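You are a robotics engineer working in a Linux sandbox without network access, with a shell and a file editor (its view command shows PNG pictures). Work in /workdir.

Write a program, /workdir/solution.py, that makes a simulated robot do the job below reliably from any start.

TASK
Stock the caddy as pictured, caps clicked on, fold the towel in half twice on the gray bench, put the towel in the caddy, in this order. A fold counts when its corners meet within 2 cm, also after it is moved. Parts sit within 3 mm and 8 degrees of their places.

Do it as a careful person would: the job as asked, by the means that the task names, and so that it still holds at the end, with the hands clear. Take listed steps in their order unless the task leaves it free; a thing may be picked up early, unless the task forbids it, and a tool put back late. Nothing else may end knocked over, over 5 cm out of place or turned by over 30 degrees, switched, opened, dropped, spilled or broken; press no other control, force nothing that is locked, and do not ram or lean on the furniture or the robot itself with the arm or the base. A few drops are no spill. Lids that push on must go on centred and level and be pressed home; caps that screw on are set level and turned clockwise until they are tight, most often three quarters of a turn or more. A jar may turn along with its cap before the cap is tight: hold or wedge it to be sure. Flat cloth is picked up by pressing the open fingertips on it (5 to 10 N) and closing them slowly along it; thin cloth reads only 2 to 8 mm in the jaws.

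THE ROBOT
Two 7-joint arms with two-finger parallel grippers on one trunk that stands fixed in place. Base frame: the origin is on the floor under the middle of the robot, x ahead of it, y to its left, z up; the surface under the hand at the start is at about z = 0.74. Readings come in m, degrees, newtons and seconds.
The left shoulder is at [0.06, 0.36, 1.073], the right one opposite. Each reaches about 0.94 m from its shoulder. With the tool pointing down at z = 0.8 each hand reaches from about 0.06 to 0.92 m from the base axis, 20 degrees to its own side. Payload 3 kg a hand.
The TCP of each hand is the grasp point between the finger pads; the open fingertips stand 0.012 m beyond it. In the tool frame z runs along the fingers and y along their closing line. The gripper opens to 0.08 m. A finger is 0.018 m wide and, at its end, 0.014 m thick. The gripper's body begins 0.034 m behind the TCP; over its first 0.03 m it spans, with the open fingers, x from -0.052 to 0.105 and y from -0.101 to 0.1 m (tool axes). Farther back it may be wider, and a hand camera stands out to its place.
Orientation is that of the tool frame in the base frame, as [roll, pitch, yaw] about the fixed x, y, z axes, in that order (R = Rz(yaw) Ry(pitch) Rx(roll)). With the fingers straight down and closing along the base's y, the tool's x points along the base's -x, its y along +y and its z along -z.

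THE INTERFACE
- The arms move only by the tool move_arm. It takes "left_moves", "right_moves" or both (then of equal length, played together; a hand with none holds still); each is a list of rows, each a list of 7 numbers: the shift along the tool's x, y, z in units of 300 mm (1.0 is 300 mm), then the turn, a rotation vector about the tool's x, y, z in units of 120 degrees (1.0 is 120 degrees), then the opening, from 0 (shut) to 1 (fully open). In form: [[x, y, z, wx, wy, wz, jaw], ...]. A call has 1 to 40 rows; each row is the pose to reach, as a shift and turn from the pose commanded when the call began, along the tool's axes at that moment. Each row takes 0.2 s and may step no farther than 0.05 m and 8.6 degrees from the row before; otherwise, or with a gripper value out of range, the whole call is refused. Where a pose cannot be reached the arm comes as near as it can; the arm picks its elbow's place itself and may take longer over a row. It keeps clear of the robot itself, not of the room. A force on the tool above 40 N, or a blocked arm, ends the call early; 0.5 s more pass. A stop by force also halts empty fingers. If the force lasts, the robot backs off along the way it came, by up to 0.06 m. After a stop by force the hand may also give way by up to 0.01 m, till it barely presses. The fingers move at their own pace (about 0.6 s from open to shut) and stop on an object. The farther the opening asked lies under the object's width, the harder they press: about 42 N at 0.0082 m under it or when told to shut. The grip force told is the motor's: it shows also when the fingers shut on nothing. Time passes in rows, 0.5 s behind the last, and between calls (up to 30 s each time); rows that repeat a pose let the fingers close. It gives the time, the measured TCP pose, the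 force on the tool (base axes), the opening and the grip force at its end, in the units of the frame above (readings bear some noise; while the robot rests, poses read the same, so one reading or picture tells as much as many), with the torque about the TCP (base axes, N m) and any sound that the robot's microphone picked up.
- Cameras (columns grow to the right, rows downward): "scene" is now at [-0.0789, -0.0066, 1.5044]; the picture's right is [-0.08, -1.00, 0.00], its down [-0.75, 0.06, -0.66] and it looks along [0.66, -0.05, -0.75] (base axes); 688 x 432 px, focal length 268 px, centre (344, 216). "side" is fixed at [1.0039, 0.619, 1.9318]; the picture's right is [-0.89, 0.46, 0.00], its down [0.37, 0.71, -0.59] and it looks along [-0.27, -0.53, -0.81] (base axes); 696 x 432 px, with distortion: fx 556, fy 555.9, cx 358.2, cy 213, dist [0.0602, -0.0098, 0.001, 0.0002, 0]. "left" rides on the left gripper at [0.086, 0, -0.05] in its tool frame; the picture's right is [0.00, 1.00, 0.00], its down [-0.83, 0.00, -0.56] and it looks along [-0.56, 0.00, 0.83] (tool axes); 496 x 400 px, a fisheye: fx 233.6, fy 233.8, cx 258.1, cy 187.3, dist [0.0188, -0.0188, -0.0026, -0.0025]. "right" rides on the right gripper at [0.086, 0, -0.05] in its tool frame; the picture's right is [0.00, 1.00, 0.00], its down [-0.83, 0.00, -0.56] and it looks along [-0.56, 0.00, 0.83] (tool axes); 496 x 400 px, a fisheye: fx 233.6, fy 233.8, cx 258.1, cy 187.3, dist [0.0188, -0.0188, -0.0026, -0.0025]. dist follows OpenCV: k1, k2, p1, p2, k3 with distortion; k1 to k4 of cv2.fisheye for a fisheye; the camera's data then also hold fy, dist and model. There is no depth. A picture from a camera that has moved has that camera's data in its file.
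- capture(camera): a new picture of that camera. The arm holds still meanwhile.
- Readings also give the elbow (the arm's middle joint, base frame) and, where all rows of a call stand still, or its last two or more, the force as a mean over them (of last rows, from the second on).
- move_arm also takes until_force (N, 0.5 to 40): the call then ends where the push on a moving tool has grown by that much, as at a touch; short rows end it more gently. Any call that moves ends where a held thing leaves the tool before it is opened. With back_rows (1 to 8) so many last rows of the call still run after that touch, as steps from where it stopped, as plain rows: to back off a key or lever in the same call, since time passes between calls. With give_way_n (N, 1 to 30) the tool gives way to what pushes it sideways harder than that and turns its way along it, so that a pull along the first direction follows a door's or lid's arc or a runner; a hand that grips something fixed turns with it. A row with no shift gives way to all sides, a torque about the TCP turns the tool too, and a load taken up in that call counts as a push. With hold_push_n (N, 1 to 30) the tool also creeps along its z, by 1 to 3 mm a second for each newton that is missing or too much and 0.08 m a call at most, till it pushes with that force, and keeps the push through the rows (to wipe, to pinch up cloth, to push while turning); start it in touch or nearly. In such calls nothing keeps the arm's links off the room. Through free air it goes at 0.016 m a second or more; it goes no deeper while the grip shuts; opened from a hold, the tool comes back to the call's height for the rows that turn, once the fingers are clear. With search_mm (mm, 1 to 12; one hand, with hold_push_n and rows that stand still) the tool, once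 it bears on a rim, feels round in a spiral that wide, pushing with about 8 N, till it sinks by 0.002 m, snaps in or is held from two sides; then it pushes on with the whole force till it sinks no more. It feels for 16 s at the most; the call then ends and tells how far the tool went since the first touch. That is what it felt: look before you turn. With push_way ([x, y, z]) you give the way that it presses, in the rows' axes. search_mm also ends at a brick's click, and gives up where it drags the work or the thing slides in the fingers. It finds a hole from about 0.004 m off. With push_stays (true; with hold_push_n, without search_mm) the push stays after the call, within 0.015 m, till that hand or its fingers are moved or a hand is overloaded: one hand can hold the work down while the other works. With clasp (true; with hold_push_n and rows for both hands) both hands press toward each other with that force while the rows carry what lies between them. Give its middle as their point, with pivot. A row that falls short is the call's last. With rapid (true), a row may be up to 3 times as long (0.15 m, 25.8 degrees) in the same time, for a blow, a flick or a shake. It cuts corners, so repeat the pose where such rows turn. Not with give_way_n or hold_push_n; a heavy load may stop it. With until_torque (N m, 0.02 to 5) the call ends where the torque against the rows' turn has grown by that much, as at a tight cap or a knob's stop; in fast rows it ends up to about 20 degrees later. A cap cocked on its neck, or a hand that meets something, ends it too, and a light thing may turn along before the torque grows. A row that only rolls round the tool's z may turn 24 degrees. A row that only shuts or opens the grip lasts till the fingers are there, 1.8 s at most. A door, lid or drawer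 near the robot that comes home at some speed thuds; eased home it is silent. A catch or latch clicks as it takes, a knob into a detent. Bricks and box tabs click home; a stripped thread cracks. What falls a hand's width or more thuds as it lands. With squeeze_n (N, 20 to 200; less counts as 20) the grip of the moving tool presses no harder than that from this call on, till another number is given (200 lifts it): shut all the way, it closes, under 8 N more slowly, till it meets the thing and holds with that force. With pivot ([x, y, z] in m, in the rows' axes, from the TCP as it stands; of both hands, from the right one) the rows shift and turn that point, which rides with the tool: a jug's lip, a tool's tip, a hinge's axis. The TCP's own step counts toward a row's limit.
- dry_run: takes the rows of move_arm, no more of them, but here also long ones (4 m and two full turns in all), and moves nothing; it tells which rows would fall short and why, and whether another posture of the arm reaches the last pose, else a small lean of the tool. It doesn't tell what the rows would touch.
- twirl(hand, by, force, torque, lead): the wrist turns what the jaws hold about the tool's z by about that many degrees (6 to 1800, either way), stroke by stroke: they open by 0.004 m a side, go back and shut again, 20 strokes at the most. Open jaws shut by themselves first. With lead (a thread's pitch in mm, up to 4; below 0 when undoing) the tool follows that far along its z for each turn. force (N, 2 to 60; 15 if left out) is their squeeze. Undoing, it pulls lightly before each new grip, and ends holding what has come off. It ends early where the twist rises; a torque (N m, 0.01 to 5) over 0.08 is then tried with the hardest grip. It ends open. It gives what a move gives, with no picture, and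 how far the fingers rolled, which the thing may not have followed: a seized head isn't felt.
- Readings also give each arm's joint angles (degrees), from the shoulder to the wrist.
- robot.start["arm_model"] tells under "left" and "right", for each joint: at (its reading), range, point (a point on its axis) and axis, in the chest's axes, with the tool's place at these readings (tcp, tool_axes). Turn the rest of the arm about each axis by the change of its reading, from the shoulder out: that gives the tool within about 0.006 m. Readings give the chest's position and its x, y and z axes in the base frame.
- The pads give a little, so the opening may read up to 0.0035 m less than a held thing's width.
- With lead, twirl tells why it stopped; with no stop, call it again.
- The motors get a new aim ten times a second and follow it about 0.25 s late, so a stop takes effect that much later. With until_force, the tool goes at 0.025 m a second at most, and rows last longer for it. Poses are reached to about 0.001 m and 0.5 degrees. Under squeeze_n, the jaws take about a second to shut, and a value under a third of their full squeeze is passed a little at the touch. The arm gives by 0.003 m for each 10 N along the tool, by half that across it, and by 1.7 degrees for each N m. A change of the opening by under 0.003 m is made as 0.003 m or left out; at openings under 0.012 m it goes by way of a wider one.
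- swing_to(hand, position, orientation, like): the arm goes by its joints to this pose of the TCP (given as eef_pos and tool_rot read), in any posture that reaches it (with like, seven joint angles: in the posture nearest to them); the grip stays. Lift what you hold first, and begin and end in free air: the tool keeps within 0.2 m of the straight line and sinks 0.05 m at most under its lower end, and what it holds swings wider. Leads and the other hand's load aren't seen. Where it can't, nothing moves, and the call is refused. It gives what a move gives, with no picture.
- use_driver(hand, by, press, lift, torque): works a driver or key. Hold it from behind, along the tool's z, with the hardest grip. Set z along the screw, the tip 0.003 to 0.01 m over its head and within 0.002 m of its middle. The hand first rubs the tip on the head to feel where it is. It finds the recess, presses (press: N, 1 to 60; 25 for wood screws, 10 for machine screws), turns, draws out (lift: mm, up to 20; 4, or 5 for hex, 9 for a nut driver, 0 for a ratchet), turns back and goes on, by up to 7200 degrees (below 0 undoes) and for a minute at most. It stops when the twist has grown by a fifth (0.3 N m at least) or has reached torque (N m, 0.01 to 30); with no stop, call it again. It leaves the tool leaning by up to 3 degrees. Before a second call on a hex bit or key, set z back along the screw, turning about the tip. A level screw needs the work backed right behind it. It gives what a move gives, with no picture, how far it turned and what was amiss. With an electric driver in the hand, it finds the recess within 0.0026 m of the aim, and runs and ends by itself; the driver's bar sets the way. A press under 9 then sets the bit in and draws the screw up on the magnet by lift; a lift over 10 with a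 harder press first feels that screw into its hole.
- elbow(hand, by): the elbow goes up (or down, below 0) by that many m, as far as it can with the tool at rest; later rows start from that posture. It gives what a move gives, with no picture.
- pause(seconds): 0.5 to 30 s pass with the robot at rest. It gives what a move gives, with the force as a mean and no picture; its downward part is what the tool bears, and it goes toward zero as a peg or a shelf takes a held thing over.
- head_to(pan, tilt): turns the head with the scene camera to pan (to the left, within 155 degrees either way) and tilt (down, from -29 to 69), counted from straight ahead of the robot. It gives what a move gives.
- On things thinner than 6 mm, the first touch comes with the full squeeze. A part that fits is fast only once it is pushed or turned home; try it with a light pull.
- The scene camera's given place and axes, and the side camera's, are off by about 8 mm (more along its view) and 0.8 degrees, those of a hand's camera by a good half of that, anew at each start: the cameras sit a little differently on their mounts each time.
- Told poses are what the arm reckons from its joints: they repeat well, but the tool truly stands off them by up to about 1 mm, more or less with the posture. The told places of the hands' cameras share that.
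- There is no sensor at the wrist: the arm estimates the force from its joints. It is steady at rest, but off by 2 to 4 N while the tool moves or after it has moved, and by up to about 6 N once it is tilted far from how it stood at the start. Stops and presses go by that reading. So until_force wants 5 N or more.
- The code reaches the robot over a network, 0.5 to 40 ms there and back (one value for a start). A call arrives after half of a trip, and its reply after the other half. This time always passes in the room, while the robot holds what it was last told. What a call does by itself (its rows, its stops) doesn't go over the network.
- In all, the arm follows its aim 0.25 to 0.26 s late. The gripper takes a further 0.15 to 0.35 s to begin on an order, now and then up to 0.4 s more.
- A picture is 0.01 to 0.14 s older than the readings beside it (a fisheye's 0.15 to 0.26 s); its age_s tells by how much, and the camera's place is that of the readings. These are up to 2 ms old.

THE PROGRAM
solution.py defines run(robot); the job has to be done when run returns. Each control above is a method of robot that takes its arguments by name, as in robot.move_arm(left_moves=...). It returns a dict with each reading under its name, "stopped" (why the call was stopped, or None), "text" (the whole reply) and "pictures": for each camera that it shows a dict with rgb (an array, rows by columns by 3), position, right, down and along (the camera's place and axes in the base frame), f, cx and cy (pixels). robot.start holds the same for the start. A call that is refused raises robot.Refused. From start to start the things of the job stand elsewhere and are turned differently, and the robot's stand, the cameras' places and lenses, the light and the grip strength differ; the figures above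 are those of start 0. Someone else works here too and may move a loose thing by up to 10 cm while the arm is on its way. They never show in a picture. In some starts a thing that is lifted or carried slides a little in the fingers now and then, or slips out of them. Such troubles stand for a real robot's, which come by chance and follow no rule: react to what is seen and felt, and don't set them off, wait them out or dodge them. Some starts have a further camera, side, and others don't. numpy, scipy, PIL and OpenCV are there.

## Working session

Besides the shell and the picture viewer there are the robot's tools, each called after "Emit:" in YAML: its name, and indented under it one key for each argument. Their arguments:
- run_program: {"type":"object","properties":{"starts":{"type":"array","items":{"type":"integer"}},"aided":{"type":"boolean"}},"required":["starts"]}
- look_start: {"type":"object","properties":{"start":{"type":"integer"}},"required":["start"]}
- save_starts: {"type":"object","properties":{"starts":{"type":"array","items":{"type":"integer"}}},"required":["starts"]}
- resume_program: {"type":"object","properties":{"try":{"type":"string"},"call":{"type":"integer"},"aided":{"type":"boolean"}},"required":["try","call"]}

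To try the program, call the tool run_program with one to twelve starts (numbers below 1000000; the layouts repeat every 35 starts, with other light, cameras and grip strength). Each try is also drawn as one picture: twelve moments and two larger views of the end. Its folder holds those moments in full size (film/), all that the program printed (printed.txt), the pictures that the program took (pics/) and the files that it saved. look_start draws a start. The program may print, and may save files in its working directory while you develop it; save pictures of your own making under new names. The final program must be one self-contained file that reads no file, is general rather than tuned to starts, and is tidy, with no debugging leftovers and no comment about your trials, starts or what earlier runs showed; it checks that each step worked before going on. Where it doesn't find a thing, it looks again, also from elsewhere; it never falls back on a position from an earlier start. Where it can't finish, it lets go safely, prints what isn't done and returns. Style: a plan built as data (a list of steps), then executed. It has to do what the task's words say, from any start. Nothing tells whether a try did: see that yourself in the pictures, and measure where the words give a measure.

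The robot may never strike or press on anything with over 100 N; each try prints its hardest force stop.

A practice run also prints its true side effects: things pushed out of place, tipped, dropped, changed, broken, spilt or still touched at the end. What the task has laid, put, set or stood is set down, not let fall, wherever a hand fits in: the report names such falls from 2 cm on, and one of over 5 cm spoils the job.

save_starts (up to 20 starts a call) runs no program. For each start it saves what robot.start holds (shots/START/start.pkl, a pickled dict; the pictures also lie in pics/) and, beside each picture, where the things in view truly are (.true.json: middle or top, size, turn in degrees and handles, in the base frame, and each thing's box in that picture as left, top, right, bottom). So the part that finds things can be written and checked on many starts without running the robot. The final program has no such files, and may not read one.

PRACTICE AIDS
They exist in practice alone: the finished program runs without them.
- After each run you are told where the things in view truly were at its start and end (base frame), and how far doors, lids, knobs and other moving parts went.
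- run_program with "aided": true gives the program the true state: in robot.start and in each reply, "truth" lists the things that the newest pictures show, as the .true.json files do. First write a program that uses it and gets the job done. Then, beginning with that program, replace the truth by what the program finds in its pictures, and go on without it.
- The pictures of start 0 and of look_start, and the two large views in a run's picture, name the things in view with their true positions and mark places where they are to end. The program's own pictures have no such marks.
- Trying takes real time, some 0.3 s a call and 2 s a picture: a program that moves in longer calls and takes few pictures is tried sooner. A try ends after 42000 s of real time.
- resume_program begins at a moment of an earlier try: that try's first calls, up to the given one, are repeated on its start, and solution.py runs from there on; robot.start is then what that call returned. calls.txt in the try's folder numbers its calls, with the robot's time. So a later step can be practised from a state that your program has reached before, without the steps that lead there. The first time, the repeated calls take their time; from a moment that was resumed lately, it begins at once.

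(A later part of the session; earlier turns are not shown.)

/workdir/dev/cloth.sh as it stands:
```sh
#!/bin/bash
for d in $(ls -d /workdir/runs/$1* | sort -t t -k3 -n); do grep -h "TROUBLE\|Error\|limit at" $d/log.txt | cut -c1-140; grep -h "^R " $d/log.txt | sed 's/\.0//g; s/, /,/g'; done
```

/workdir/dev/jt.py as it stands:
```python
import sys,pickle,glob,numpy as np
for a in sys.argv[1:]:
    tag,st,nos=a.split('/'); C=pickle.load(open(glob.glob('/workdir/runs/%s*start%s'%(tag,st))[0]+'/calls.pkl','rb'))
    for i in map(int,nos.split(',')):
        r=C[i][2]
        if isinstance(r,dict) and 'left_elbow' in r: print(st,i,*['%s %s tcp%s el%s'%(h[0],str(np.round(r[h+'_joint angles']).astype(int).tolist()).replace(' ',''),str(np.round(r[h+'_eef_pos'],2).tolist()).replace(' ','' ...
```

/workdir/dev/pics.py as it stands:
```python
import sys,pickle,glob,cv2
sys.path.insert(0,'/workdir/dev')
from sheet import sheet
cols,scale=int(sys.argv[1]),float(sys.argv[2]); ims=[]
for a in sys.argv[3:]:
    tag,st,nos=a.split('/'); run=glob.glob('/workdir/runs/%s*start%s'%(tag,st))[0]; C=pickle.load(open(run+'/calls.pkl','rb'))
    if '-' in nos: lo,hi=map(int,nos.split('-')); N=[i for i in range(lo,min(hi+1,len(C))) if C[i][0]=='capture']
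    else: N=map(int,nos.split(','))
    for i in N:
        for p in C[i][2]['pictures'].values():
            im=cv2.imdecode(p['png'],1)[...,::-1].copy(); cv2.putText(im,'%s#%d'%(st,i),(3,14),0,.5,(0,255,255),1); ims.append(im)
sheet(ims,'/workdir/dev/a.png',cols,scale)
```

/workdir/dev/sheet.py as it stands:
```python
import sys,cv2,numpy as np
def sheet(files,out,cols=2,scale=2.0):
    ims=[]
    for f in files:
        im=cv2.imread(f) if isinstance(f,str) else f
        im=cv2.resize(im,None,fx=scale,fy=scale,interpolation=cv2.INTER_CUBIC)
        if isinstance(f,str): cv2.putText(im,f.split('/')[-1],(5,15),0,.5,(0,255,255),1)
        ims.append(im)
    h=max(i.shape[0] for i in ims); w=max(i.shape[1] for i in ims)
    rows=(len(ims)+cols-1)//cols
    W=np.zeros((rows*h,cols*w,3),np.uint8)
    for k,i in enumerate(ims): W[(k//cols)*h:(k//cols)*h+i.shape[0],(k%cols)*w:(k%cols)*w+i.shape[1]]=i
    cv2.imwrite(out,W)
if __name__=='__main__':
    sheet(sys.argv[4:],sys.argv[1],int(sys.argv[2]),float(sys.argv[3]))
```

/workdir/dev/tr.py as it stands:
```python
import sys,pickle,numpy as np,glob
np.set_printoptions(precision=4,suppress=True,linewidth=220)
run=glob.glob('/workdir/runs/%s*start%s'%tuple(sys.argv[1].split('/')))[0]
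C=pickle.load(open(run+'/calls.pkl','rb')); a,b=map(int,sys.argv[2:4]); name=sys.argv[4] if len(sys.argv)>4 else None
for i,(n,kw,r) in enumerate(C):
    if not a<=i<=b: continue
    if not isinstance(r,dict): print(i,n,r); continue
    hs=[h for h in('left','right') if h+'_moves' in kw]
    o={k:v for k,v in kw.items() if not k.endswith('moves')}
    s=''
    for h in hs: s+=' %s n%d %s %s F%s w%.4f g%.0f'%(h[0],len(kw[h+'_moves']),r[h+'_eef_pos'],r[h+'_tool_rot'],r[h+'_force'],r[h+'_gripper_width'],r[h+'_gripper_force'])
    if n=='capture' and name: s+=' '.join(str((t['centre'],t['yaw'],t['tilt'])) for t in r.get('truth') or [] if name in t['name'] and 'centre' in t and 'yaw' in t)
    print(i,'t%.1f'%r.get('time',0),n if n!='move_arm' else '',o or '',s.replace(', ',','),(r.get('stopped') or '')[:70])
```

Emit:
run_program:
  starts: [1,7,8,18,19,21,29,30]
  aided: true

```text
start 1: the program ran to its end; ended at 705 s after 383 calls; force stops 0; side effects: none; picture: runs/054_start1/film.png
truly, at the start (base frame, m): polish bottle middle [0.592, 0.138, 0.795], turned 46.0 degrees; cleaner bottle middle [0.669, 0.043, 0.758], turned 89.0 degrees; red buffing block middle [0.495, -0.033, 0.753], turned -175.0 degrees; blue buffing block middle [0.418, -0.041, 0.754], turned -171.0 degrees; black bottle cap middle [0.343, 0.1, 0.748], turned 22.0 degrees; black bottle cap middle [0.503, 0.06, 0.76], turned 71.0 degrees; towel middle [0.517, -0.221, 0.741], its own corners [[0.344, -0.043, 0.741], [0.342, -0.383, 0.741], [0.683, -0.393, 0.741], [0.684, -0.049, 0.741]], 100% lying open; gray bench top [0.697, -0.22, 0.74], turned 90.0 degrees; caddy top [0.531, -0.55, 0.746], turned -90.0 degrees; care goods board middle [0.477, 0.1, 0.746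], turned -90.0 degrees; caddy middle [0.502, -0.55, 0.752], turned -90.0 degrees; towel tub middle [0.65, 0.283, 0.77], turned -81.0 degrees
truly, at the end (base frame, m): polish bottle middle [0.379, -0.462, 0.789], turned -92.0 degrees; cleaner bottle middle [0.38, -0.519, 0.789], turned -90.0 degrees; red buffing block middle [0.38, -0.579, 0.776], turned 90.0 degrees; blue buffing block middle [0.38, -0.637, 0.776], turned -90.0 degrees; black bottle cap middle [0.38, -0.519, 0.83], turned -111.0 degrees; black bottle cap middle [0.379, -0.462, 0.83], turned -14.0 degrees; towel middle [0.534, -0.554, 0.751], its own corners [[0.454, -0.482, 0.756], [0.45, -0.48, 0.747], [0.448, -0.472, 0.748], [0.458, -0.47, 0.762]], 27% lying open; gray bench top [0.697, -0.22, 0.74], turned 90.0 degrees; caddy top [0.531, -0.55, 0.746], turned -90.0 degrees; caddy middle [0.502, -0.55, 0.752], turned -90.0 degrees; care kit leaflet middle [0.89, -0.353, 0.873], turned -71.0 degrees
solution.py:626: RuntimeWarning: invalid value encountered in divide
  fall = np.median(-side * ndimage.gaussian_filter1d(pale / pale.mean(), 2.5, 1, order=1), 0)
fold it in half again: the hands fall short
Done.

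start 7: the program ran to its end; ended at 657 s after 379 calls; force stops 1, the hardest at 44 N; side effects: none; picture: runs/054_start7/film.png
truly, at the start (base frame, m): polish bottle middle [0.765, 0.229, 0.758], turned -84.0 degrees; cleaner bottle middle [0.506, 0.042, 0.759], turned -174.0 degrees; red buffing block middle [0.547, 0.278, 0.782], turned -12.0 degrees; blue buffing block middle [0.693, 0.15, 0.782], turned 30.0 degrees; black bottle cap middle [0.529, 0.202, 0.76], turned 133.0 degrees; black bottle cap middle [0.478, 0.324, 0.748], turned 108.0 degrees; towel middle [0.617, -0.121, 0.741], its own corners [[0.443, 0.059, 0.741], [0.442, -0.283, 0.741], [0.783, -0.293, 0.741], [0.784, 0.05, 0.741]], 100% lying open; gray bench top [0.797, -0.12, 0.74], turned 90.0 degrees; caddy top [0.631, -0.45, 0.746], turned -90.0 degrees; care goods board middle [0.583, 0.205, 0.746], turned -84.0 degrees; caddy middle [0.602, -0.45, 0.752], turned -90.0 degrees
truly, at the end (base frame, m): polish bottle middle [0.48, -0.362, 0.789], turned -90.0 degrees; cleaner bottle middle [0.479, -0.42, 0.789], turned -89.0 degrees; red buffing block middle [0.479, -0.48, 0.776], turned 90.0 degrees; blue buffing block middle [0.479, -0.537, 0.776], turned 90.0 degrees; black bottle cap middle [0.48, -0.362, 0.83], turned 84.0 degrees; black bottle cap middle [0.479, -0.42, 0.83], turned 179.0 degrees; towel middle [0.629, -0.452, 0.75], its own corners [[0.554, -0.372, 0.759], [0.544, -0.37, 0.747], [0.547, -0.367, 0.748], [0.56, -0.369, 0.752]], 28% lying open; gray bench top [0.797, -0.12, 0.74], turned 90.0 degrees; caddy top [0.631, -0.45, 0.746], turned -90.0 degrees; caddy middle [0.602, -0.45, 0.752], turned -90.0 degrees
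Done.

start 8: the program ran to its end; ended at 737 s after 406 calls; force stops 0; side effects: none; picture: runs/054_start8/film.png
truly, at the start (base frame, m): polish bottle middle [0.58, 0.21, 0.758], turned 78.0 degrees; cleaner bottle middle [0.448, 0.199, 0.795], turned 134.0 degrees; red buffing block middle [0.399, 0.144, 0.782], turned -96.0 degrees; blue buffing block middle [0.599, 0.135, 0.76], turned 23.0 degrees; black bottle cap middle [0.308, 0.129, 0.76], turned 24.0 degrees; black bottle cap middle [0.353, 0.243, 0.748], turned -16.0 degrees; towel middle [0.467, -0.17, 0.741], its own corners [[0.293, 0.009, 0.741], [0.292, -0.333, 0.741], [0.633, -0.343, 0.741], [0.634, 0.001, 0.741]], 100% lying open; gray bench top [0.647, -0.17, 0.74], turned 90.0 degrees; caddy top [0.481, -0.5, 0.746], turned -90.0 degrees; caddy middle [0.452, -0.5, 0.752], turned -90.0 degrees; care goods board middle [0.418, 0.155, 0.746], turned -82.0 degrees; towel tub middle [0.723, 0.293, 0.77], turned -99.0 degrees; care kit leaflet middle [0.81, -0.101, 0.873], turned -72.0 degrees
truly, at the end (base frame, m): polish bottle middle [0.329, -0.412, 0.789], turned -89.0 degrees; cleaner bottle middle [0.329, -0.47, 0.789], turned -89.0 degrees; red buffing block middle [0.33, -0.529, 0.776], turned -90.0 degrees; blue buffing block middle [0.329, -0.588, 0.776], turned 90.0 degrees; black bottle cap middle [0.329, -0.412, 0.83], turned -124.0 degrees; black bottle cap middle [0.329, -0.47, 0.83], turned 179.0 degrees; towel middle [0.483, -0.504, 0.751], its own corners [[0.403, -0.434, 0.76], [0.398, -0.428, 0.747], [0.398, -0.417, 0.748], [0.408, -0.423, 0.752]], 27% lying open; gray bench top [0.647, -0.17, 0.74], turned 90.0 degrees; caddy top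 [0.481, -0.5, 0.746], turned -90.0 degrees; caddy middle [0.452, -0.5, 0.752], turned -90.0 degrees
solution.py:626: RuntimeWarning: invalid value encountered in divide
  fall = np.median(-side * ndimage.gaussian_filter1d(pale / pale.mean(), 2.5, 1, order=1), 0)
fold it in half again: the hands fall short
Done.

start 18: the program ran to its end; ended at 321 s after 198 calls; force stops 0; side effects: ck polish on the floor; picture: runs/054_start18/film.png
truly, at the start (base frame, m): polish bottle middle [0.623, 0.257, 0.758], turned -90.0 degrees; cleaner bottle middle [0.372, 0.037, 0.759], turned -179.0 degrees; red buffing block middle [0.459, 0.216, 0.782], turned 16.0 degrees; blue buffing block middle [0.432, 0.277, 0.782], turned 131.0 degrees; black bottle cap middle [0.29, 0.211, 0.753], turned 88.0 degrees; black bottle cap middle [0.505, 0.168, 0.76], turned 138.0 degrees; towel middle [0.467, -0.12, 0.741], its own corners [[0.293, 0.059, 0.741], [0.292, -0.283, 0.741], [0.633, -0.293, 0.741], [0.634, 0.051, 0.741]], 100% lying open; gray bench top [0.647, -0.12, 0.74], turned 90.0 degrees; caddy top [0.481, -0.45, 0.746], turned -90.0 degrees; caddy middle [0.452, -0.45, 0.752], turned -90.0 degrees; care goods board middle [0.427, 0.2, 0.746], turned -90.0 degrees; care kit leaflet middle [0.834, -0.194, 0.873], turned -97.0 degrees; towel tub middle [0.653, 0.407, 0.77], turned -87.0 degrees
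truly, at the end (base frame, m): polish bottle middle [0.137, -0.52, 0.018], turned -16.0 degrees; cleaner bottle middle [0.621, 0.107, 0.784], turned -91.0 degrees; red buffing block middle [0.459, 0.216, 0.782], turned 16.0 degrees; blue buffing block middle [0.432, 0.277, 0.782], turned 131.0 degrees; black bottle cap middle [0.29, 0.211, 0.753], turned 88.0 degrees; black bottle cap middle [0.505, 0.168, 0.76], turned 138.0 degrees; towel middle [0.467, -0.12, 0.741], its own corners [[0.293, 0.059, 0.741], [0.292, -0.283, 0.741], [0.633, -0.293, 0.741], [0.634, 0.051, 0.741]], 100% lying open; gray bench top [0.647, -0.12, 0.74], turned 90.0 degrees; caddy top [0.481, -0.45, 0.746], turned -90.0 degrees; caddy middle [0.452, -0.45, 0.752], turned -90.0 degrees; care goods board middle [0.427, 0.2, 0.746], turned -90.0 degrees
stock the polish bottle: something is in the way to the polish bottle
stock the polish bottle: the polish bottle is not in the grip
stock the polish bottle: the polish bottle is not where it was
solution.py:626: RuntimeWarning: invalid value encountered in divide
  fall = np.median(-side * ndimage.gaussian_filter1d(pale / pale.mean(), 2.5, 1, order=1), 0)
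stock the polish bottle: the polish bottle is not in sight
Not done: stock the polish bottle, stock the cleaner bottle, cap the polish bottle, cap the cleaner bottle, stock the red block, stock the blue block, look at the towel, fold the towel in half, fold it in half again, slide it next to the caddy, draw it into the caddy, lay it flat in the bay

start 19: the program ran to its end; ended at 610 s after 346 calls; force stops 0; side effects: none; picture: runs/054_start19/film.png
truly, at the start (base frame, m): polish bottle middle [0.458, 0.134, 0.795], turned 104.0 degrees; cleaner bottle middle [0.646, 0.091, 0.795], turned 28.0 degrees; red buffing block middle [0.539, 0.216, 0.752], turned -174.0 degrees; blue buffing block middle [0.566, 0.066, 0.782], turned -96.0 degrees; black bottle cap middle [0.412, 0.087, 0.76], turned 22.0 degrees; black bottle cap middle [0.451, 0.054, 0.76], turned 113.0 degrees; towel middle [0.567, -0.22, 0.741], its own corners [[0.393, -0.041, 0.741], [0.392, -0.383, 0.741], [0.733, -0.393, 0.741], [0.734, -0.049, 0.741]], 100% lying open; gray bench top [0.747, -0.22, 0.74], turned 90.0 degrees; caddy top [0.581, -0.55, 0.746], turned -90.0 degrees; care goods board middle [0.525, 0.078, 0.746], turned -71.0 degrees; caddy middle [0.552, -0.55, 0.752], turned -90.0 degrees; towel tub middle [0.746, 0.298, 0.77], turned -98.0 degrees
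truly, at the end (base frame, m): polish bottle middle [0.43, -0.462, 0.789], turned -91.0 degrees; cleaner bottle middle [0.429, -0.52, 0.789], turned -90.0 degrees; red buffing block middle [0.429, -0.58, 0.776], turned 90.0 degrees; blue buffing block middle [0.43, -0.639, 0.776], turned -90.0 degrees; black bottle cap middle [0.429, -0.52, 0.83], turned 45.0 degrees; black bottle cap middle [0.43, -0.462, 0.83], turned -1.0 degrees; towel middle [0.58, -0.29, 0.745], its own corners [[0.584, -0.177, 0.753], [0.583, -0.183, 0.741], [0.585, -0.173, 0.743], [0.589, -0.174, 0.745]], 28% lying open; gray bench top [0.747, -0.22, 0.74], turned 90.0 degrees; caddy top [0.581, -0.55, 0.746], turned -90.0 degrees; caddy middle [0.552, -0.55, 0.752], turned -90.0 degrees; care kit leaflet middle [0.924, -0.201, 0.873], turned -82.0 degrees
solution.py:626: RuntimeWarning: invalid value encountered in divide
  fall = np.median(-side * ndimage.gaussian_filter1d(pale / pale.mean(), 2.5, 1, order=1), 0)
draw it into the caddy: the towel is not where it was
draw it into the caddy: the towel is not where it was
draw it into the caddy: the towel is not where it was
draw it into the caddy: the towel is not where it was
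Not done: draw it into the caddy, lay it flat in the bay

start 21: the program ran to its end; ended at 793 s after 465 calls; force stops 5, the hardest at 62 N; side effects: none; picture: runs/054_start21/film.png
truly, at the start (base frame, m): polish bottle middle [0.456, 0.285, 0.795], turned -171.0 degrees; cleaner bottle middle [0.526, 0.227, 0.795], turned -155.0 degrees; red buffing block middle [0.635, 0.286, 0.752], turned 112.0 degrees; blue buffing block middle [0.41, 0.26, 0.782], turned 111.0 degrees; black bottle cap middle [0.555, 0.343, 0.76], turned 122.0 degrees; black bottle cap middle [0.38, 0.314, 0.76], turned 120.0 degrees; towel middle [0.517, -0.071, 0.741], its own corners [[0.343, 0.109, 0.741], [0.342, -0.233, 0.741], [0.683, -0.243, 0.741], [0.684, 0.1, 0.741]], 100% lying open; gray bench top [0.697, -0.07, 0.74], turned 90.0 degrees; caddy top [0.531, -0.4, 0.746], turned -90.0 degrees; care goods board middle [0.472, 0.258, 0.746], turned -81.0 degrees; caddy middle [0.502, -0.4, 0.752], turned -90.0 degrees; towel tub middle [0.767, 0.415, 0.77], turned -107.0 degrees; care kit leaflet middle [0.855, -0.105, 0.873], turned -97.0 degrees
truly, at the end (base frame, m): polish bottle middle [0.379, -0.313, 0.79], turned -91.0 degrees; cleaner bottle middle [0.38, -0.37, 0.79], turned -90.0 degrees; red buffing block middle [0.379, -0.431, 0.776], turned -90.0 degrees; blue buffing block middle [0.38, -0.489, 0.776], turned 90.0 degrees; black bottle cap middle [0.379, -0.313, 0.83], turned -59.0 degrees; black bottle cap middle [0.38, -0.37, 0.83], turned 116.0 degrees; towel middle [0.531, -0.139, 0.745], its own corners [[0.529, -0.027, 0.753], [0.528, -0.034, 0.741], [0.532, -0.024, 0.743], [0.535, -0.023, 0.745]], 28% lying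 open; gray bench top [0.697, -0.07, 0.74], turned 90.0 degrees; caddy top [0.531, -0.4, 0.746], turned -90.0 degrees; caddy middle [0.502, -0.4, 0.752], turned -90.0 degrees; care kit leaflet middle [0.855, -0.105, 0.873], turned -97.0 degrees; care goods board middle [0.472, 0.258, 0.746], turned -81.0 degrees
solution.py:626: RuntimeWarning: invalid value encountered in divide
  fall = np.median(-side * ndimage.gaussian_filter1d(pale / pale.mean(), 2.5, 1, order=1), 0)
stock the cleaner bottle: the cleaner bottle does not go in
draw it into the caddy: the towel is not where it was
draw it into the caddy: the towel is not where it was
draw it into the caddy: the towel is not where it was
draw it into the caddy: the towel is not where it was
Not done: draw it into the caddy, lay it flat in the bay

start 29: the program ran to its end; ended at 696 s after 409 calls; force stops 0; side effects: none; picture: runs/054_start29/film.png
truly, at the start (base frame, m): polish bottle middle [0.689, 0.29, 0.795], turned -119.0 degrees; cleaner bottle middle [0.53, 0.093, 0.759], turned 3.0 degrees; red buffing block middle [0.797, 0.329, 0.76], turned -94.0 degrees; blue buffing block middle [0.531, 0.269, 0.782], turned -130.0 degrees; black bottle cap middle [0.529, 0.323, 0.76], turned -172.0 degrees; black bottle cap middle [0.68, 0.19, 0.76], turned -102.0 degrees; towel middle [0.667, -0.07, 0.741], its own corners [[0.493, 0.109, 0.741], [0.492, -0.233, 0.741], [0.833, -0.243, 0.741], [0.834, 0.101, 0.741]], 100% lying open; gray bench top [0.847, -0.07, 0.74], turned 90.0 degrees; caddy top [0.681, -0.4, 0.746], turned -90.0 degrees; care goods board middle [0.63, 0.262, 0.746], turned -86.0 degrees; caddy middle [0.652, -0.4, 0.752], turned -90.0 degrees
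truly, at the end (base frame, m): polish bottle middle [0.53, -0.313, 0.789], turned -89.0 degrees; cleaner bottle middle [0.53, -0.371, 0.789], turned -90.0 degrees; red buffing block middle [0.53, -0.431, 0.776], turned -90.0 degrees; blue buffing block middle [0.53, -0.489, 0.776], turned -90.0 degrees; black bottle cap middle [0.53, -0.371, 0.83], turned 168.0 degrees; black bottle cap middle [0.53, -0.313, 0.83], turned 148.0 degrees; towel middle [0.683, -0.138, 0.745], its own corners [[0.689, -0.027, 0.753], [0.686, -0.028, 0.741], [0.69, -0.02, 0.743], [0.694, -0.028, 0.745]], 28% lying open; gray bench top [0.847, -0.07, 0.74], turned 90.0 degrees; caddy top [0.681, -0.4, 0.746], turned -90.0 degrees; caddy middle [0.652, -0.4, 0.752], turned -90.0 degrees; care kit leaflet middle [1.022, -0.18, 0.873], turned -108.0 degrees
solution.py:626: RuntimeWarning: invalid value encountered in divide
  fall = np.median(-side * ndimage.gaussian_filter1d(pale / pale.mean(), 2.5, 1, order=1), 0)
draw it into the caddy: the towel is not where it was
draw it into the caddy: the towel is not where it was
draw it into the caddy: the towel is not where it was
draw it into the caddy: the towel is not where it was
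Not done: draw it into the caddy, lay it flat in the bay

start 30: the program ran to its end; ended at 648 s after 362 calls; force stops 0; side effects: none; picture: runs/054_start30/film.png
truly, at the start (base frame, m): polish bottle middle [0.417, 0.251, 0.795], turned 153.0 degrees; cleaner bottle middle [0.603, 0.097, 0.759], turned 4.0 degrees; red buffing block middle [0.533, 0.208, 0.782], turned 168.0 degrees; blue buffing block middle [0.55, 0.32, 0.782], turned -158.0 degrees; black bottle cap middle [0.411, 0.142, 0.748], turned 169.0 degrees; black bottle cap middle [0.399, 0.344, 0.748], turned -92.0 degrees; towel middle [0.517, -0.071, 0.741], its own corners [[0.343, 0.109, 0.741], [0.341, -0.235, 0.741], [0.683, -0.243, 0.741], [0.683, 0.1, 0.741]], 100% lying open; gray bench top [0.697, -0.07, 0.74], turned 90.0 degrees; caddy top [0.531, -0.4, 0.746], turned -90.0 degrees; care goods board middle [0.485, 0.253, 0.746], turned -89.0 degrees; caddy middle [0.502, -0.4, 0.752], turned -90.0 degrees; towel tub middle [0.684, 0.446, 0.77], turned -100.0 degrees; care kit leaflet middle [0.846, -0.159, 0.873], turned -71.0 degrees
truly, at the end (base frame, m): polish bottle middle [0.379, -0.312, 0.789], turned -89.0 degrees; cleaner bottle middle [0.38, -0.37, 0.789], turned -89.0 degrees; red buffing block middle [0.38, -0.429, 0.776], turned 90.0 degrees; blue buffing block middle [0.379, -0.487, 0.776], turned -90.0 degrees; black bottle cap middle [0.379, -0.312, 0.83], turned 24.0 degrees; black bottle cap middle [0.38, -0.37, 0.83], turned 179.0 degrees; towel middle [0.529, -0.139, 0.745], its own corners [[0.511, -0.029, 0.756], [0.53, -0.034, 0.741], [0.532, -0.026, 0.742], [0.529, -0.023, 0.76]], 28% lying open; gray bench top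 [0.697, -0.07, 0.74], turned 90.0 degrees; caddy top [0.531, -0.4, 0.746], turned -90.0 degrees; caddy middle [0.502, -0.4, 0.752], turned -90.0 degrees; care kit leaflet middle [0.861, -0.155, 0.873], turned -74.0 degrees; care goods board middle [0.485, 0.252, 0.746], turned -89.0 degrees; towel tub middle [0.684, 0.446, 0.77], turned -100.0 degrees
solution.py:626: RuntimeWarning: invalid value encountered in divide
  fall = np.median(-side * ndimage.gaussian_filter1d(pale / pale.mean(), 2.5, 1, order=1), 0)
draw it into the caddy: the towel is not where it was
draw it into the caddy: the towel is not where it was
draw it into the caddy: the towel is not where it was
draw it into the caddy: the towel is not where it was
Not done: draw it into the caddy, lay it flat in the bay
```

```bash
cd /workdir/dev; ./cloth.sh 054; ./brief.sh 054 | cut -c1-420 | head -70
```

```text
#307 t567 TROUBLE fold it in half again: the hands fall short
R 1 strip[-30,0]@15 f1[-9,3 -11,5] pinch[b-0,1 w7.2,3.4] held[b-3,2 w6.7,3] open[b-2,4 91,-19 -4,-1 -8,6 z6,20 M102] slid[-1,2 -11,-1 -8,6 z17,16 M19] grip w3.4 in w3.4 rel[2,-3 -6,-12 -6,0 z4,13 M19] END[2,-4 -10,-8 -8,2 z9,15 M20]
  #346 t611 move_arm stopped in row 11 (right hand): the force on the tool passed its limit at 44 N (the readings are from after the stop)
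R 7 strip[-30,60]@15 f1[-10,-2 -9,-1] pinch[b6,4 w8.5,4.4] held[b-4,1 w3.7,3.7] open[b-4,2 7,-5 3,-13 -10,-2 z23,23 M28] swept[b-4,2 -1,-5 -11,-10 -10,-2 z15,6 M17] iron[-3,-5 -11,-10 -10,-2 z13,6 M16] iron[-6,-6 -9,-10 -9,-1 z12,5 M14] flap[-6,-6 -9,-11 -9,-1 z11,5 M14] slid[-7,-5 -10,-9 -9,-2 z11,5 M15] grip w3.2 in w3.2 rel[1,-10 -2,-16 -2,-5 z6,4 M16] END[2,-10 -1,-16 -3,-3 z12,5 M17]
#328 t597 TROUBLE fold it in half again: the hands fall short
R 8 strip[-10,60]@10 f1[-10,2 -12,3] pinch[b6,1 w8,4.2] held[b-6,-1 w5.6,3.6] open[b-5,1 4,2 -8,-4 -11,3 z18,6 M22] slid[1,1 -8,-4 -11,3 z14,5 M18] grip w3.6 in w3.6 rel[3,-4 -5,-10 -7,-2 z2,5 M12] END[6,-5 -5,-10 -11,-0 z13,5 M21]
#40 t62 TROUBLE stock the polish bottle: something is in the way to the polish bottle
#106 t183 TROUBLE stock the polish bottle: the polish bottle is not in the grip
#164 t276 TROUBLE stock the polish bottle: the polish bottle is not where it was
#196 t312 TROUBLE stock the polish bottle: the polish bottle is not in sight
#198 t321 TROUBLE Not done: stock the polish bottle, stock the cleaner bottle, cap the polish bottle, cap the cleaner bottle, stock the red 
R 18
#304 t563 TROUBLE draw it into the caddy: the towel is not where it was
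#314 t578 TROUBLE draw it into the caddy: the towel is not where it was
#324 t592 TROUBLE draw it into the caddy: the towel is not where it was
#335 t608 TROUBLE draw it into the caddy: the towel is not where it was
#336 t610 TROUBLE Not done: draw it into the caddy, lay it flat in the bay
R 19 strip[-30,60]@15 f1[-7,2 -9,7] pinch[b4,2 w7,3.8] held[b-7,-1 w4.7,3.6] open[b-7,1 15,2 3,-0 -9,6 z26,26 M35] swept[b-7,1 0,3 -11,1 -9,6 z19,4 M19] iron[-2,3 -11,1 -9,6 z15,4 M15] iron[-5,4 -11,2 -8,6 z13,4 M14] flap[-5,4 -11,2 -8,6 z12,4 M14] slid[-5,4 -11,2 -8,6 z12,4 M13]
  #119 t185 move_arm stopped in row 5 (right hand): the force on the tool passed its limit at 62 N (the readings are from after the stop)
  #121 t187 move_arm stopped in row 5 (right hand): the force on the tool passed its limit at 40 N (the readings are from after the stop)
  #123 t190 move_arm stopped in row 5 (right hand): the force on the tool passed its limit at 47 N (the readings are from after the stop)
  #129 t197 move_arm stopped in row 5 (right hand): the force on the tool passed its limit at 40 N (the readings are from after the stop)
#130 t198 TROUBLE stock the cleaner bottle: the cleaner bottle does not go in
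  #247 t387 move_arm heard: snap | stopped in row 7 (right hand): the force on the tool passed its limit at 46 N (the readings are from afte
#423 t747 TROUBLE draw it into the caddy: the towel is not where it was
#434 t762 TROUBLE draw it into the caddy: the towel is not where it was
#444 t777 TROUBLE draw it into the caddy: the towel is not where it was
#454 t791 TROUBLE draw it into the caddy: the towel is not where it was
#455 t793 TROUBLE Not done: draw it into the caddy, lay it flat in the bay
R 21 strip[-20,0]@10 f1[-8,1 -11,4] pinch[b4,3 w11,3.2] held[b-6,4 w10.1,3.2] open[b-6,3 2,3 -3,1 -10,4 z22,21 M24] swept[b-6,4 -3,4 -13,3 -10,3 z16,3 M17] iron[-5,4 -13,3 -10,3 z13,3 M14] iron[-6,4 -13,3 -10,3 z11,4 M14] flap[-6,5 -14,3 -10,4 z11,4 M15] slid[-6,4 -13,3 -10,4 z12,4 M14]
#365 t648 TROUBLE draw it into the caddy: the towel is not where it was
#376 t664 TROUBLE draw it into the caddy: the towel is not where it was
#387 t679 TROUBLE draw it into the caddy: the towel is not where it was
#398 t694 TROUBLE draw it into the caddy: the towel is not where it was
#399 t696 TROUBLE Not done: draw it into the caddy, lay it flat in the bay
R 29 strip[-70,20]@30 f1[-6,-1 -8,4] pinch[b2,4 w7,4.2] held[b-5,5 w4.8,3.8] open[b-6,5 10,-2 4,-8 -8,4 z23,20 M29] swept[b-6,5 1,-2 -6,-6 -8,4 z17,4 M18] iron[-0,-1 -6,-6 -8,4 z15,4 M16] iron[-2,-1 -5,-5 -8,4 z12,4 M13] flap[-3,-2 -6,-6 -9,3 z12,4 M13] slid[-3,-1 -6,-5 -8,3 z12,4 M12]
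#319 t602 TROUBLE draw it into the caddy: the towel is not where it was
#329 t616 TROUBLE draw it into the caddy: the towel is not where it was
#340 t631 TROUBLE draw it into the caddy: the towel is not where it was
#351 t646 TROUBLE draw it into the caddy: the towel is not where it was
#352 t648 TROUBLE Not done: draw it into the caddy, lay it flat in the bay
R 30 strip[-40,20]@20 f1[-8,1 -8,5] pinch[b3,-2 w6.4,3.7] held[b-4,-3 w4.8,3.7] open[b-4,-3 65,-2 3,7 -8,5 z10,23 M73] swept[b-50,-16 49,16 -11,5 -9,2 z37,17 M70] iron[6,20 -9,5 -9,2 z14,19 M27] iron[4,19 -8,5 -9,2 z16,19 M27] flap[4,19 -8,5 -9,2 z16,19 M27] slid[10,17 -7,8 -7,4 z15,19 M25]
== 054_start1
#31 t32 SURVEY  tub e[-3.4,-0.0,-0.0] t0/0 [#40 pol r LAST] LABEL -3.6/[-1.0] [#63 cle l set_ 0>0 →90] [#84 cle r set_ 15>75 →0] 
  #97 grip q0.59 d[0.6,0.4,-1.4] 1.0° guess e[1.0,-0.5,-2.6] t0/1 y-45 w 0.0339
 [#110 cle r LAST] LABEL 1.3/[0.0] [#136 fir r LAST] SNAP [#160 sec r LAST] SNAP [#178 red r set_ 45>45 →0] 
  #191 grip q0.75 d[1.8,0.6,-1.0] 4.6° guess e[1.4,0.1,0.6] t0/178 w 0.0387
 [#201 red r LAST] 
  #211 grip q0.75 d[-2.9,-0.2,-0.1] 0.8° guess e[-0.3,-1.5,0.7] t0/179 w 0.0241
  #214 grip q0.71 d[-2.3,-0.1,-0.1] 0.8° guess e[-0.1,-1.4,0.2] t1/179 w 0.0241
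 [#221 blu r set_ 45>45 →0] [#244 blu r LAST]
== 054_start18
#31 t33 SURVEY  [#31 pol l set_ 25>70 →0] 
  #40 t62 TROUBLE stock the polish bottle: something is in the way to the polish bottle
#72 t100 SURVEY  [#72 pol l set_ 20>70 →0] [#93 pol r LAST] 
  #104 t182 stopped in row 30 (right hand): the held thing left the tool
  #105 t183 pause heard: thud
  #106 t183 TROUBLE stock the polish bottle: the polish bottle is not in the grip
#140 t222 SURVEY  polish bottle e[235.4,556.5,741.4] t90/90±0 | cleaner bottle None±0  [#140 pol l set_ 55>35 →0] 
  #144 pick q0.55 d[-0.0,-0.0,0.0] 0.3° polish bottle e[235.4,556.5,741.4] t90/90
  #151 grip q0.77 d[-1.9,0.2,4.4] 2.0° guess e[482.6,629.7,795.1] t0/90 y46 w 0.0345
  #164 t276 TROUBLE stock the polish bottle: the polish bottle is not where it was
#196 t312 SURVEY  polish bottle None±0  
  #196 t312 TROUBLE stock the polish bottle: the polish bottle is not in sight
  #198 t321 TROUBLE Not done: stock the polish bottle, stock the cleaner bottle, cap the polish bottle, cap the cleaner bottle, stock the red block, stock the blue block, look at the towel, fo
  R 18
  END calls 199 cpu 50
== 054_start19
#31 t33 SURVEY  [#40 pol r LAST] LABEL -2.9/[-1.0] [#67 cle r LAST] LABEL 1.7/[0.0] [#96 fir r LAST] SNAP [#120 sec r LAST] 
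  #130 grip q0.79 d[0.1,-0.1,1.3] 1.2° guess e[1.8,1.2,2.6] t0/0 w 0.0246
  #133 grip q0.82 d[-0.1,-0.3,1.7] 1.0° guess e[1.3,1.8,2.4] t0/0 w 0.0246
 SNAP [#138 red l set_ 5>5 →90] [#159 red l set_ 45>45 →0] [#179 red r LAST] {PROBES 3 push 0 True high -0.7} [#206 blu r LAST]
== 054_start21
#31 t32 SURVEY  [#40 pol r LAST] LABEL -1.5/[0.0] [#73 cle r LAST] 
  #89 grip q0.51 d[-3.4,-0.2,1.5] 2.0° guess e[2.4,8.3,0.1] t1/15 y-3 w 0.0349
 {PROBES 9 push 0 False high 30.7} 
  #111 grip q0.40 d[6.6,0.2,-4.2] 8.4° guess e[2.0,8.2,-2.5] t0/16 y-4 w 0.0349
  #119 t185 stopped in row 5 (right hand): the force on the tool passed its limit at 62 N (the readings are from after the stop)
  #121 t187 stopped in row 5 (right hand): the force on the tool passed its limit at 40 N (the readings are from after the stop)
  #123 t190 stopped in row 5 (right hand): the force on the tool passed its limit at 47 N (the readings are from after the stop)
  #129 t197 stopped in row 5 (right hand): the force on the tool passed its limit at 40 N (the readings are from after the stop)
 {PROBES 9 push 0 False high 30.1} 
  #130 t198 TROUBLE stock the cleaner bottle: the cleaner bottle does not go in
#169 t253 SURVEY  [#176 cle r LAST] LABEL 1.7/[0.0] [#206 fir l set_ 0>0 →0] [#226 fir r LAST] {PROBES 2 push 0 True high 3.6} SNAP [#259 sec r LAST] 
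  #273 grip q0.82 d[-2.4,0.1,-1.0] 0.5° guess e[0.3,-0.3,-2.4] t0/0 w 0.0254
 SNAP [#278 red r set_ 45>45 →0] 
  #288 grip q0.83 d[0.5,0.9,-0.3] 5.7° guess e[-0.4,0.5,1.2] t0/180 w 0.0387
 [#298 red r LAST] 
  #308 grip q0.83 d[-1.1,0.5,-1.1] 2.6° guess e[0.2,1.2,-0.1] t0/180 w 0.0241
  #311 grip q0.83 d[-0.9,0.4,-1.4] 3.1° guess e[-0.0,1.3,-0.2] t1/179 w 0.0241
 {PROBES 3 push 0 True high -1.3} [#322 blu r LAST]
== 054_start29
#31 t33 SURVEY  [#40 pol l set_ 0>0 →0] 
  #50 grip q0.39 d[-5.9,-0.4,-2.5] 19.2° guess e[0.5,-1.4,-0.7] t0/0 y1 w 0.0342
 [#60 pol r LAST] LABEL 1.8/[1.0] [#83 cle l set_ 55>35 →0] [#106 cle r LAST] LABEL 1.5/[0.0] [#136 fir l set_ 0>0 →0] [#156 fir r LAST] SNAP [#184 sec l set_ 5>5 →0] [#204 sec r LAST] SNAP [#225 red l set_ 20>70 →0] 
  #229 pick q0.88 d[0.5,-0.4,0.1] 0.6° red block e[2.6,0.2,-0.1] t90/90
  #236 grip q0.85 d[-0.9,0.8,1.5] 2.3° guess e[0.8,1.1,-0.6] t0/180 w 0.024
 [#246 red r LAST] 
  #259 grip q0.72 d[-0.4,-0.0,-0.3] 5.1° guess e[-0.6,1.0,-1.4] t0/179 w 0.024
  #262 grip q0.78 d[-1.2,0.1,-2.1] 4.7° guess e[-0.4,0.7,-0.8] t0/179 w 0.024
 [#269 blu r LAST]
== 054_start30
#31 t32 SURVEY  [#43 pol r LAST] LABEL -0.5/[1.0] [#66 cle r set_ 15>75 →0] 
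  #69 pick q0.78 d[0.3,3.4,-0.2] 0.3° cleaner bottle e[0.2,2.4,-1.2] t90/89
 [#86 cle r LAST] LABEL 2.8/[1.0] [#112 fir l turn 0>0 →180] [#148 fir r LAST] SNAP [#176 sec r LAST] SNAP [#195 red r LAST] [#218 blu r LAST]
== 054_start7
#31 t32 SURVEY  [#31 pol l set_ 15>75 →0] [#52 pol r LAST] LABEL -0.2/[0.0] [#75 cle r set_ 50>40 →0] [#95 cle r LAST] LABEL 2.7/[1.0] [#122 fir r LAST] SNAP [#150 sec l turn 5>5 →180] [#183 sec r LAST] SNAP [#201 red r LAST] {PROBES 7 push 0 True high -1.6} [#233 blu r LAST] {PROBES 7 push 0 True high -1.5}
== 054_start8
#31 t33 SURVEY  [#31 pol r set_ 15>15 →90] [#57 pol r set_ 45>45 →0] [#77 pol r LAST] LABEL None/[0.0] [#104 cle r LAST] 
  #120 grip q0.74 d[-3.7,-0.0,-0.9] 2.0° guess e[-2.4,0.9,-0.2] t0/1 y-1 w 0.0342
 {PROBES 2 push 1 True high -2.2} 
  #130 check_seat q0.39 d[0.1,5.7,0.0] 0.1° cleaner bottle e[0.8,4.4,-0.1] t0/0 y-0
```

```bash
cd /workdir/dev; grep -h "out of reach" ../runs/054_start{1,8}/log.txt | cut -c1-200; python tr.py 054/1 304 307 | cut -c1-260; python jt.py 054/1/305,306 054/8/326,327; echo; python tr.py 054/18 32 40 polish | cut -c1-150; python tr.py 054/18 100 106 polish | cut -c1-150; python tr.py 054/21 78 93 cleaner | cut -c1-160;  python tr.py 054/21 112 122 cleaner | cut -c1-160; python pics.py 4 0.75 054/21/77,84,89,111 054/19/304 054/29/365 054/30/319 054/18/106
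```

```text
  #306 t566 move_arm right hand out of reach, approached as far as the arm can: row 9 (row 9: joint 4 at its end (1 is at the shoulder); short by 0.028 m and 0.0 degrees)
  #307 t567 move_arm right hand out of reach, approached as far as the arm can: row 1 (row 1: joint 4 at its end (1 is at the shoulder); short by 0.035 m and 0.0 degrees)
  #309 t569 move_arm right hand out of reach, approached as far as the arm can: row 1 (row 1: joint 4 at its end (1 is at the shoulder); short by 0.023 m and 0.0 degrees)
  #310 t570 move_arm right hand out of reach, approached as far as the arm can: row 1 (row 1: joint 4 at its end (1 is at the shoulder); short by 0.023 m and 0.0 degrees)
  #314 t578 move_arm right hand out of reach, approached as far as the arm can: row 1 (row 1: joint 4 at its end (1 is at the shoulder); short by 0.026 m and 0.0 degrees)
  #315 t579 move_arm right hand out of reach, approached as far as the arm can: row 1 (row 1: joint 4 at its end (1 is at the shoulder); short by 0.022 m and 0.0 degrees)
  #327 t596 move_arm right hand out of reach, approached as far as the arm can: row 9 (row 9: joint 4 at its end (1 is at the shoulder); short by 0.028 m and 0.0 degrees)
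  #328 t597 move_arm right hand out of reach, approached as far as the arm can: row 1 (row 1: joint 4 at its end (1 is at the shoulder); short by 0.035 m and 0.0 degrees)
  #330 t599 move_arm right hand out of reach, approached as far as the arm can: row 1 (row 1: joint 4 at its end (1 is at the shoulder); short by 0.023 m and 0.0 degrees)
  #332 t601 move_arm right hand out of reach, approached as far as the arm can: row 1 (row 1: joint 4 at its end (1 is at the shoulder); short by 0.023 m and 0.0 degrees)
  #334 t607 move_arm right hand out of reach, approached as far as the arm can: row 1 (row 1: joint 4 at its end (1 is at the shoulder); short by 0.029 m and 0.0 degrees)
  #335 t608 move_arm right hand out of reach, approached as far as the arm can: row 1 (row 1: joint 4 at its end (1 is at the shoulder); short by 0.022 m and 0.0 degrees)
304 t561.3    l n25 [0.3603,-0.1943,0.7676] [170.0,17.4,104.7] F[1.4,-3.6,1.6] w0.0067 g18 r n25 [0.3941,-0.2863,0.7687] [-170.6,0.0,-73.7] F[1.0,3.6,1.9] w0.0030 g6 
305 t563.3    l n7 [0.339,-0.2006,0.7715] [179.8,18.2,106.0] F[0.4,0.4,0.3] w0.0498 g0 r n7 [0.3733,-0.2928,0.7721] [-179.8,-0.2,-74.0] F[0.7,-0.4,-0.6] w0.0496 g0 
306 t566.1    l n10 [0.2904,-0.2161,0.8199] [-179.7,18.0,106.1] F[0.2,-0.3,0.2] w0.0498 g0 r n10 [0.3261,-0.3082,0.7917] [-179.9,-0.1,-73.7] F[1.4,1.9,-0.3] w0.0496 g0 
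307 t566.9    l n4 [0.293,-0.2032,0.8447] [-179.9,17.8,106.3] F[0.8,-0.2,-0.6] w0.0498 g0 r n4 [0.3259,-0.3081,0.7917] [-179.9,0.0,-73.7] F[0.6,0.7,-0.3] w0.0496 g0 
1 305 l [51,39,10,119,-18,4,1] tcp[0.34,-0.2,0.77] el[0.21,0.15,1.27] r [8,13,-1,167,-20,0,-79] tcp[0.37,-0.29,0.77] el[0.21,-0.34,1.36]
1 306 l [55,32,11,123,-16,8,5] tcp[0.29,-0.22,0.82] el[0.18,0.16,1.3] r [-18,5,16,174,-46,2,-63] tcp[0.33,-0.31,0.79] el[0.17,-0.37,1.38]
8 326 l [50,29,10,144,-9,-10,-12] tcp[0.29,-0.09,0.77] el[0.19,0.18,1.31] r [12,14,10,165,-52,3,-28] tcp[0.31,-0.18,0.77] el[0.21,-0.31,1.36]
8 327 l [53,19,13,148,-6,-4,-8] tcp[0.24,-0.1,0.82] el[0.15,0.21,1.34] r [4,5,20,174,-50,2,-27] tcp[0.27,-0.19,0.79] el[0.16,-0.33,1.38]

32 t47.6    r n11 [0.38,-0.4997,1.0502] [179.9,0.2,-119.9] F[-0.3,1.0,-0.1] w0.0800 g0 
33 t48.9 swing_to {'hand': 'right', 'position': [0.38, -0.5, 1.05], 'like': [-23.67630504531348, -34.67574949274526, -0.0001406067649846352, 155.02452
34 t49.6    r n1 [0.3807,-0.4998,1.05] [-179.9,-0.3,-120.0] F[-0.6,-0.1,0.3] w0.0800 g0 
35 t56.1    l n28 [0.6576,0.2306,0.8572] [-163.8,19.5,5.6] F[-2.5,-1.4,1.5] w0.0510 g0 
36 t57.1 pause {'seconds': 0.5}  
37 t0.0 capture {'camera': 'left'} ([0.623,0.257,0.758],-90.0,90) 
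38 t58.1    l n2 [0.6439,0.2373,0.8258] [-164.4,19.1,4.9] F[-1.5,-2.1,2.1] w0.0510 g0 
39 t61.1  {'until_force': 9}  l n3 [0.6282,0.2483,0.7827] [-164.1,19.1,4.9] F[-2.8,-1.2,3.1] w0.0510 g0 stopped in row 3 (left hand): the force on the
40 t62.2    l n3 [0.6562,0.2287,0.8568] [-164.0,19.4,5.5] F[-2.8,-1.5,1.5] w0.0510 g0 
100 t170.1    r n2 [0.6089,0.1089,0.8646] [-179.9,-9.9,1.4] F[0.1,-1.0,1.1] w0.0580 g0 
101 t173.2  {'until_force': 9}  r n3 [0.6193,0.1086,0.7994] [-179.9,-9.9,1.4] F[0.1,-1.5,0.3] w0.0580 g0 
102 t174.5  {'squeeze_n': 30}  r n3 [0.6196,0.1091,0.8008] [-179.9,-10.3,1.4] F[0.1,-1.5,1.3] w0.0348 g18 
103 t175.6    r n3 [0.6193,0.1092,0.8202] [-179.9,-10.2,1.4] F[-0.4,-0.6,-0.9] w0.0340 g27 
104 t182.0    r n30 [0.3279,-0.3617,0.906] [179.9,-9.7,164.9] F[-0.6,-0.3,0.1] w0.0253 g0 stopped in row 30 (right hand): the held thing left the tool
105 t183.0 pause {'seconds': 0.5}  
106 t0.0 capture {'camera': 'right'} ([0.135,-0.519,0.018],-16.0,90) 
78 t132.7 pause {'seconds': 0.5}  
79 t0.0 capture {'camera': 'right'} ([0.526,0.227,0.795],-155.0,0) 
80 t133.9    r n2 [0.5242,0.2285,0.8732] [-180.0,-0.4,-169.8] F[0.3,0.5,-1.3] w0.0580 g0 
81 t137.1  {'until_force': 9}  r n3 [0.5264,0.2276,0.807] [-179.9,0.1,-169.8] F[1.4,1.0,-0.4] w0.0580 g0 
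82 t138.7  {'squeeze_n': 30}  r n3 [0.5242,0.2273,0.8076] [-179.8,0.1,-170.3] F[0.4,1.2,-0.9] w0.0349 g27 
83 t139.8    r n3 [0.5239,0.2276,0.8277] [-179.8,0.1,-170.3] F[0.8,1.4,-3.4] w0.0349 g27 
84 t144.8    r n22 [0.3819,-0.3714,0.8998] [179.9,-0.2,-104.6] F[0.5,0.5,-0.2] w0.0349 g27 
85 t145.8 pause {'seconds': 0.5}  
86 t0.0 capture {'camera': 'right'} ([0.381,-0.372,0.887],-89.0,1) 
87 t147.3    r n3 [0.3779,-0.3754,0.8349] [-179.6,-15.3,-102.1] F[-0.2,-0.3,-0.4] w0.0349 g28 
88 t148.4 pause {'seconds': 0.5}  
89 t0.0 capture {'camera': 'right'} ([0.377,-0.378,0.823],-87.0,15) 
90 t149.7    r n2 [0.3781,-0.3738,0.8232] [179.9,-15.8,-101.5] F[-0.7,-0.4,-1.1] w0.0349 g27 
91 t151.1  {'until_force': 6}  r n13 [0.378,-0.3738,0.8189] [179.9,-16.0,-101.4] F[-0.6,1.1,-1.5] w0.0349 g27 stopped in row 4 (right hand): the force on the to
92 t152.0    r n2 [0.3775,-0.3763,0.8231] [-179.7,-15.3,-101.6] F[0.0,1.6,-1.5] w0.0349 g27 
93 t153.4  {'until_force': 6}  r n13 [0.3775,-0.3757,0.8189] [-179.6,-15.3,-101.5] F[0.2,1.9,0.4] w0.0349 g27 stopped in row 4 (right hand): the force on the to
112 t175.6    r n2 [0.378,-0.374,0.8225] [-179.7,-15.6,-101.3] F[0.4,1.5,-1.2] w0.0349 g27 
113 t177.1  {'until_force': 6}  r n13 [0.3779,-0.3738,0.8174] [-179.6,-15.5,-101.4] F[-0.3,1.1,0.2] w0.0349 g27 stopped in row 5 (right hand): the force on the 
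114 t178.2    r n2 [0.3771,-0.3761,0.8232] [-179.5,-16.1,-101.4] F[-0.2,1.0,-1.4] w0.0349 g27 
115 t179.7  {'until_force': 6}  r n13 [0.3778,-0.376,0.8178] [-179.6,-16.0,-101.4] F[0.0,1.1,0.6] w0.0349 g27 stopped in row 5 (right hand): the force on the to
116 t180.6    r n2 [0.3776,-0.3716,0.8226] [-179.7,-15.5,-100.9] F[0.1,1.1,-2.9] w0.0349 g27 
117 t182.2  {'until_force': 6}  r n13 [0.3777,-0.3717,0.8165] [-179.6,-15.5,-100.9] F[0.2,3.4,0.6] w0.0349 g27 stopped in row 5 (right hand): the force on the t
118 t183.2    r n2 [0.3795,-0.3737,0.8227] [-179.7,-15.5,-101.4] F[-0.9,1.8,-1.3] w0.0349 g27 
119 t184.6  {'until_force': 6}  r n13 [0.3807,-0.3739,0.8172] [-179.7,-15.9,-101.4] F[-0.1,0.1,-1.5] w0.0349 g28 stopped in row 5 (right hand): the force on the
120 t185.7    r n2 [0.376,-0.3729,0.8228] [-179.7,-15.4,-101.3] F[-0.6,-0.2,-2.8] w0.0349 g27 
121 t187.2  {'until_force': 6}  r n13 [0.3758,-0.3737,0.8171] [-179.7,-15.4,-101.4] F[-0.7,0.8,-2.4] w0.0349 g27 stopped in row 5 (right hand): the force on the
122 t188.2    r n2 [0.3799,-0.3778,0.8228] [-179.6,-15.9,-101.3] F[-2.1,0.3,-1.3] w0.0349 g26 
```

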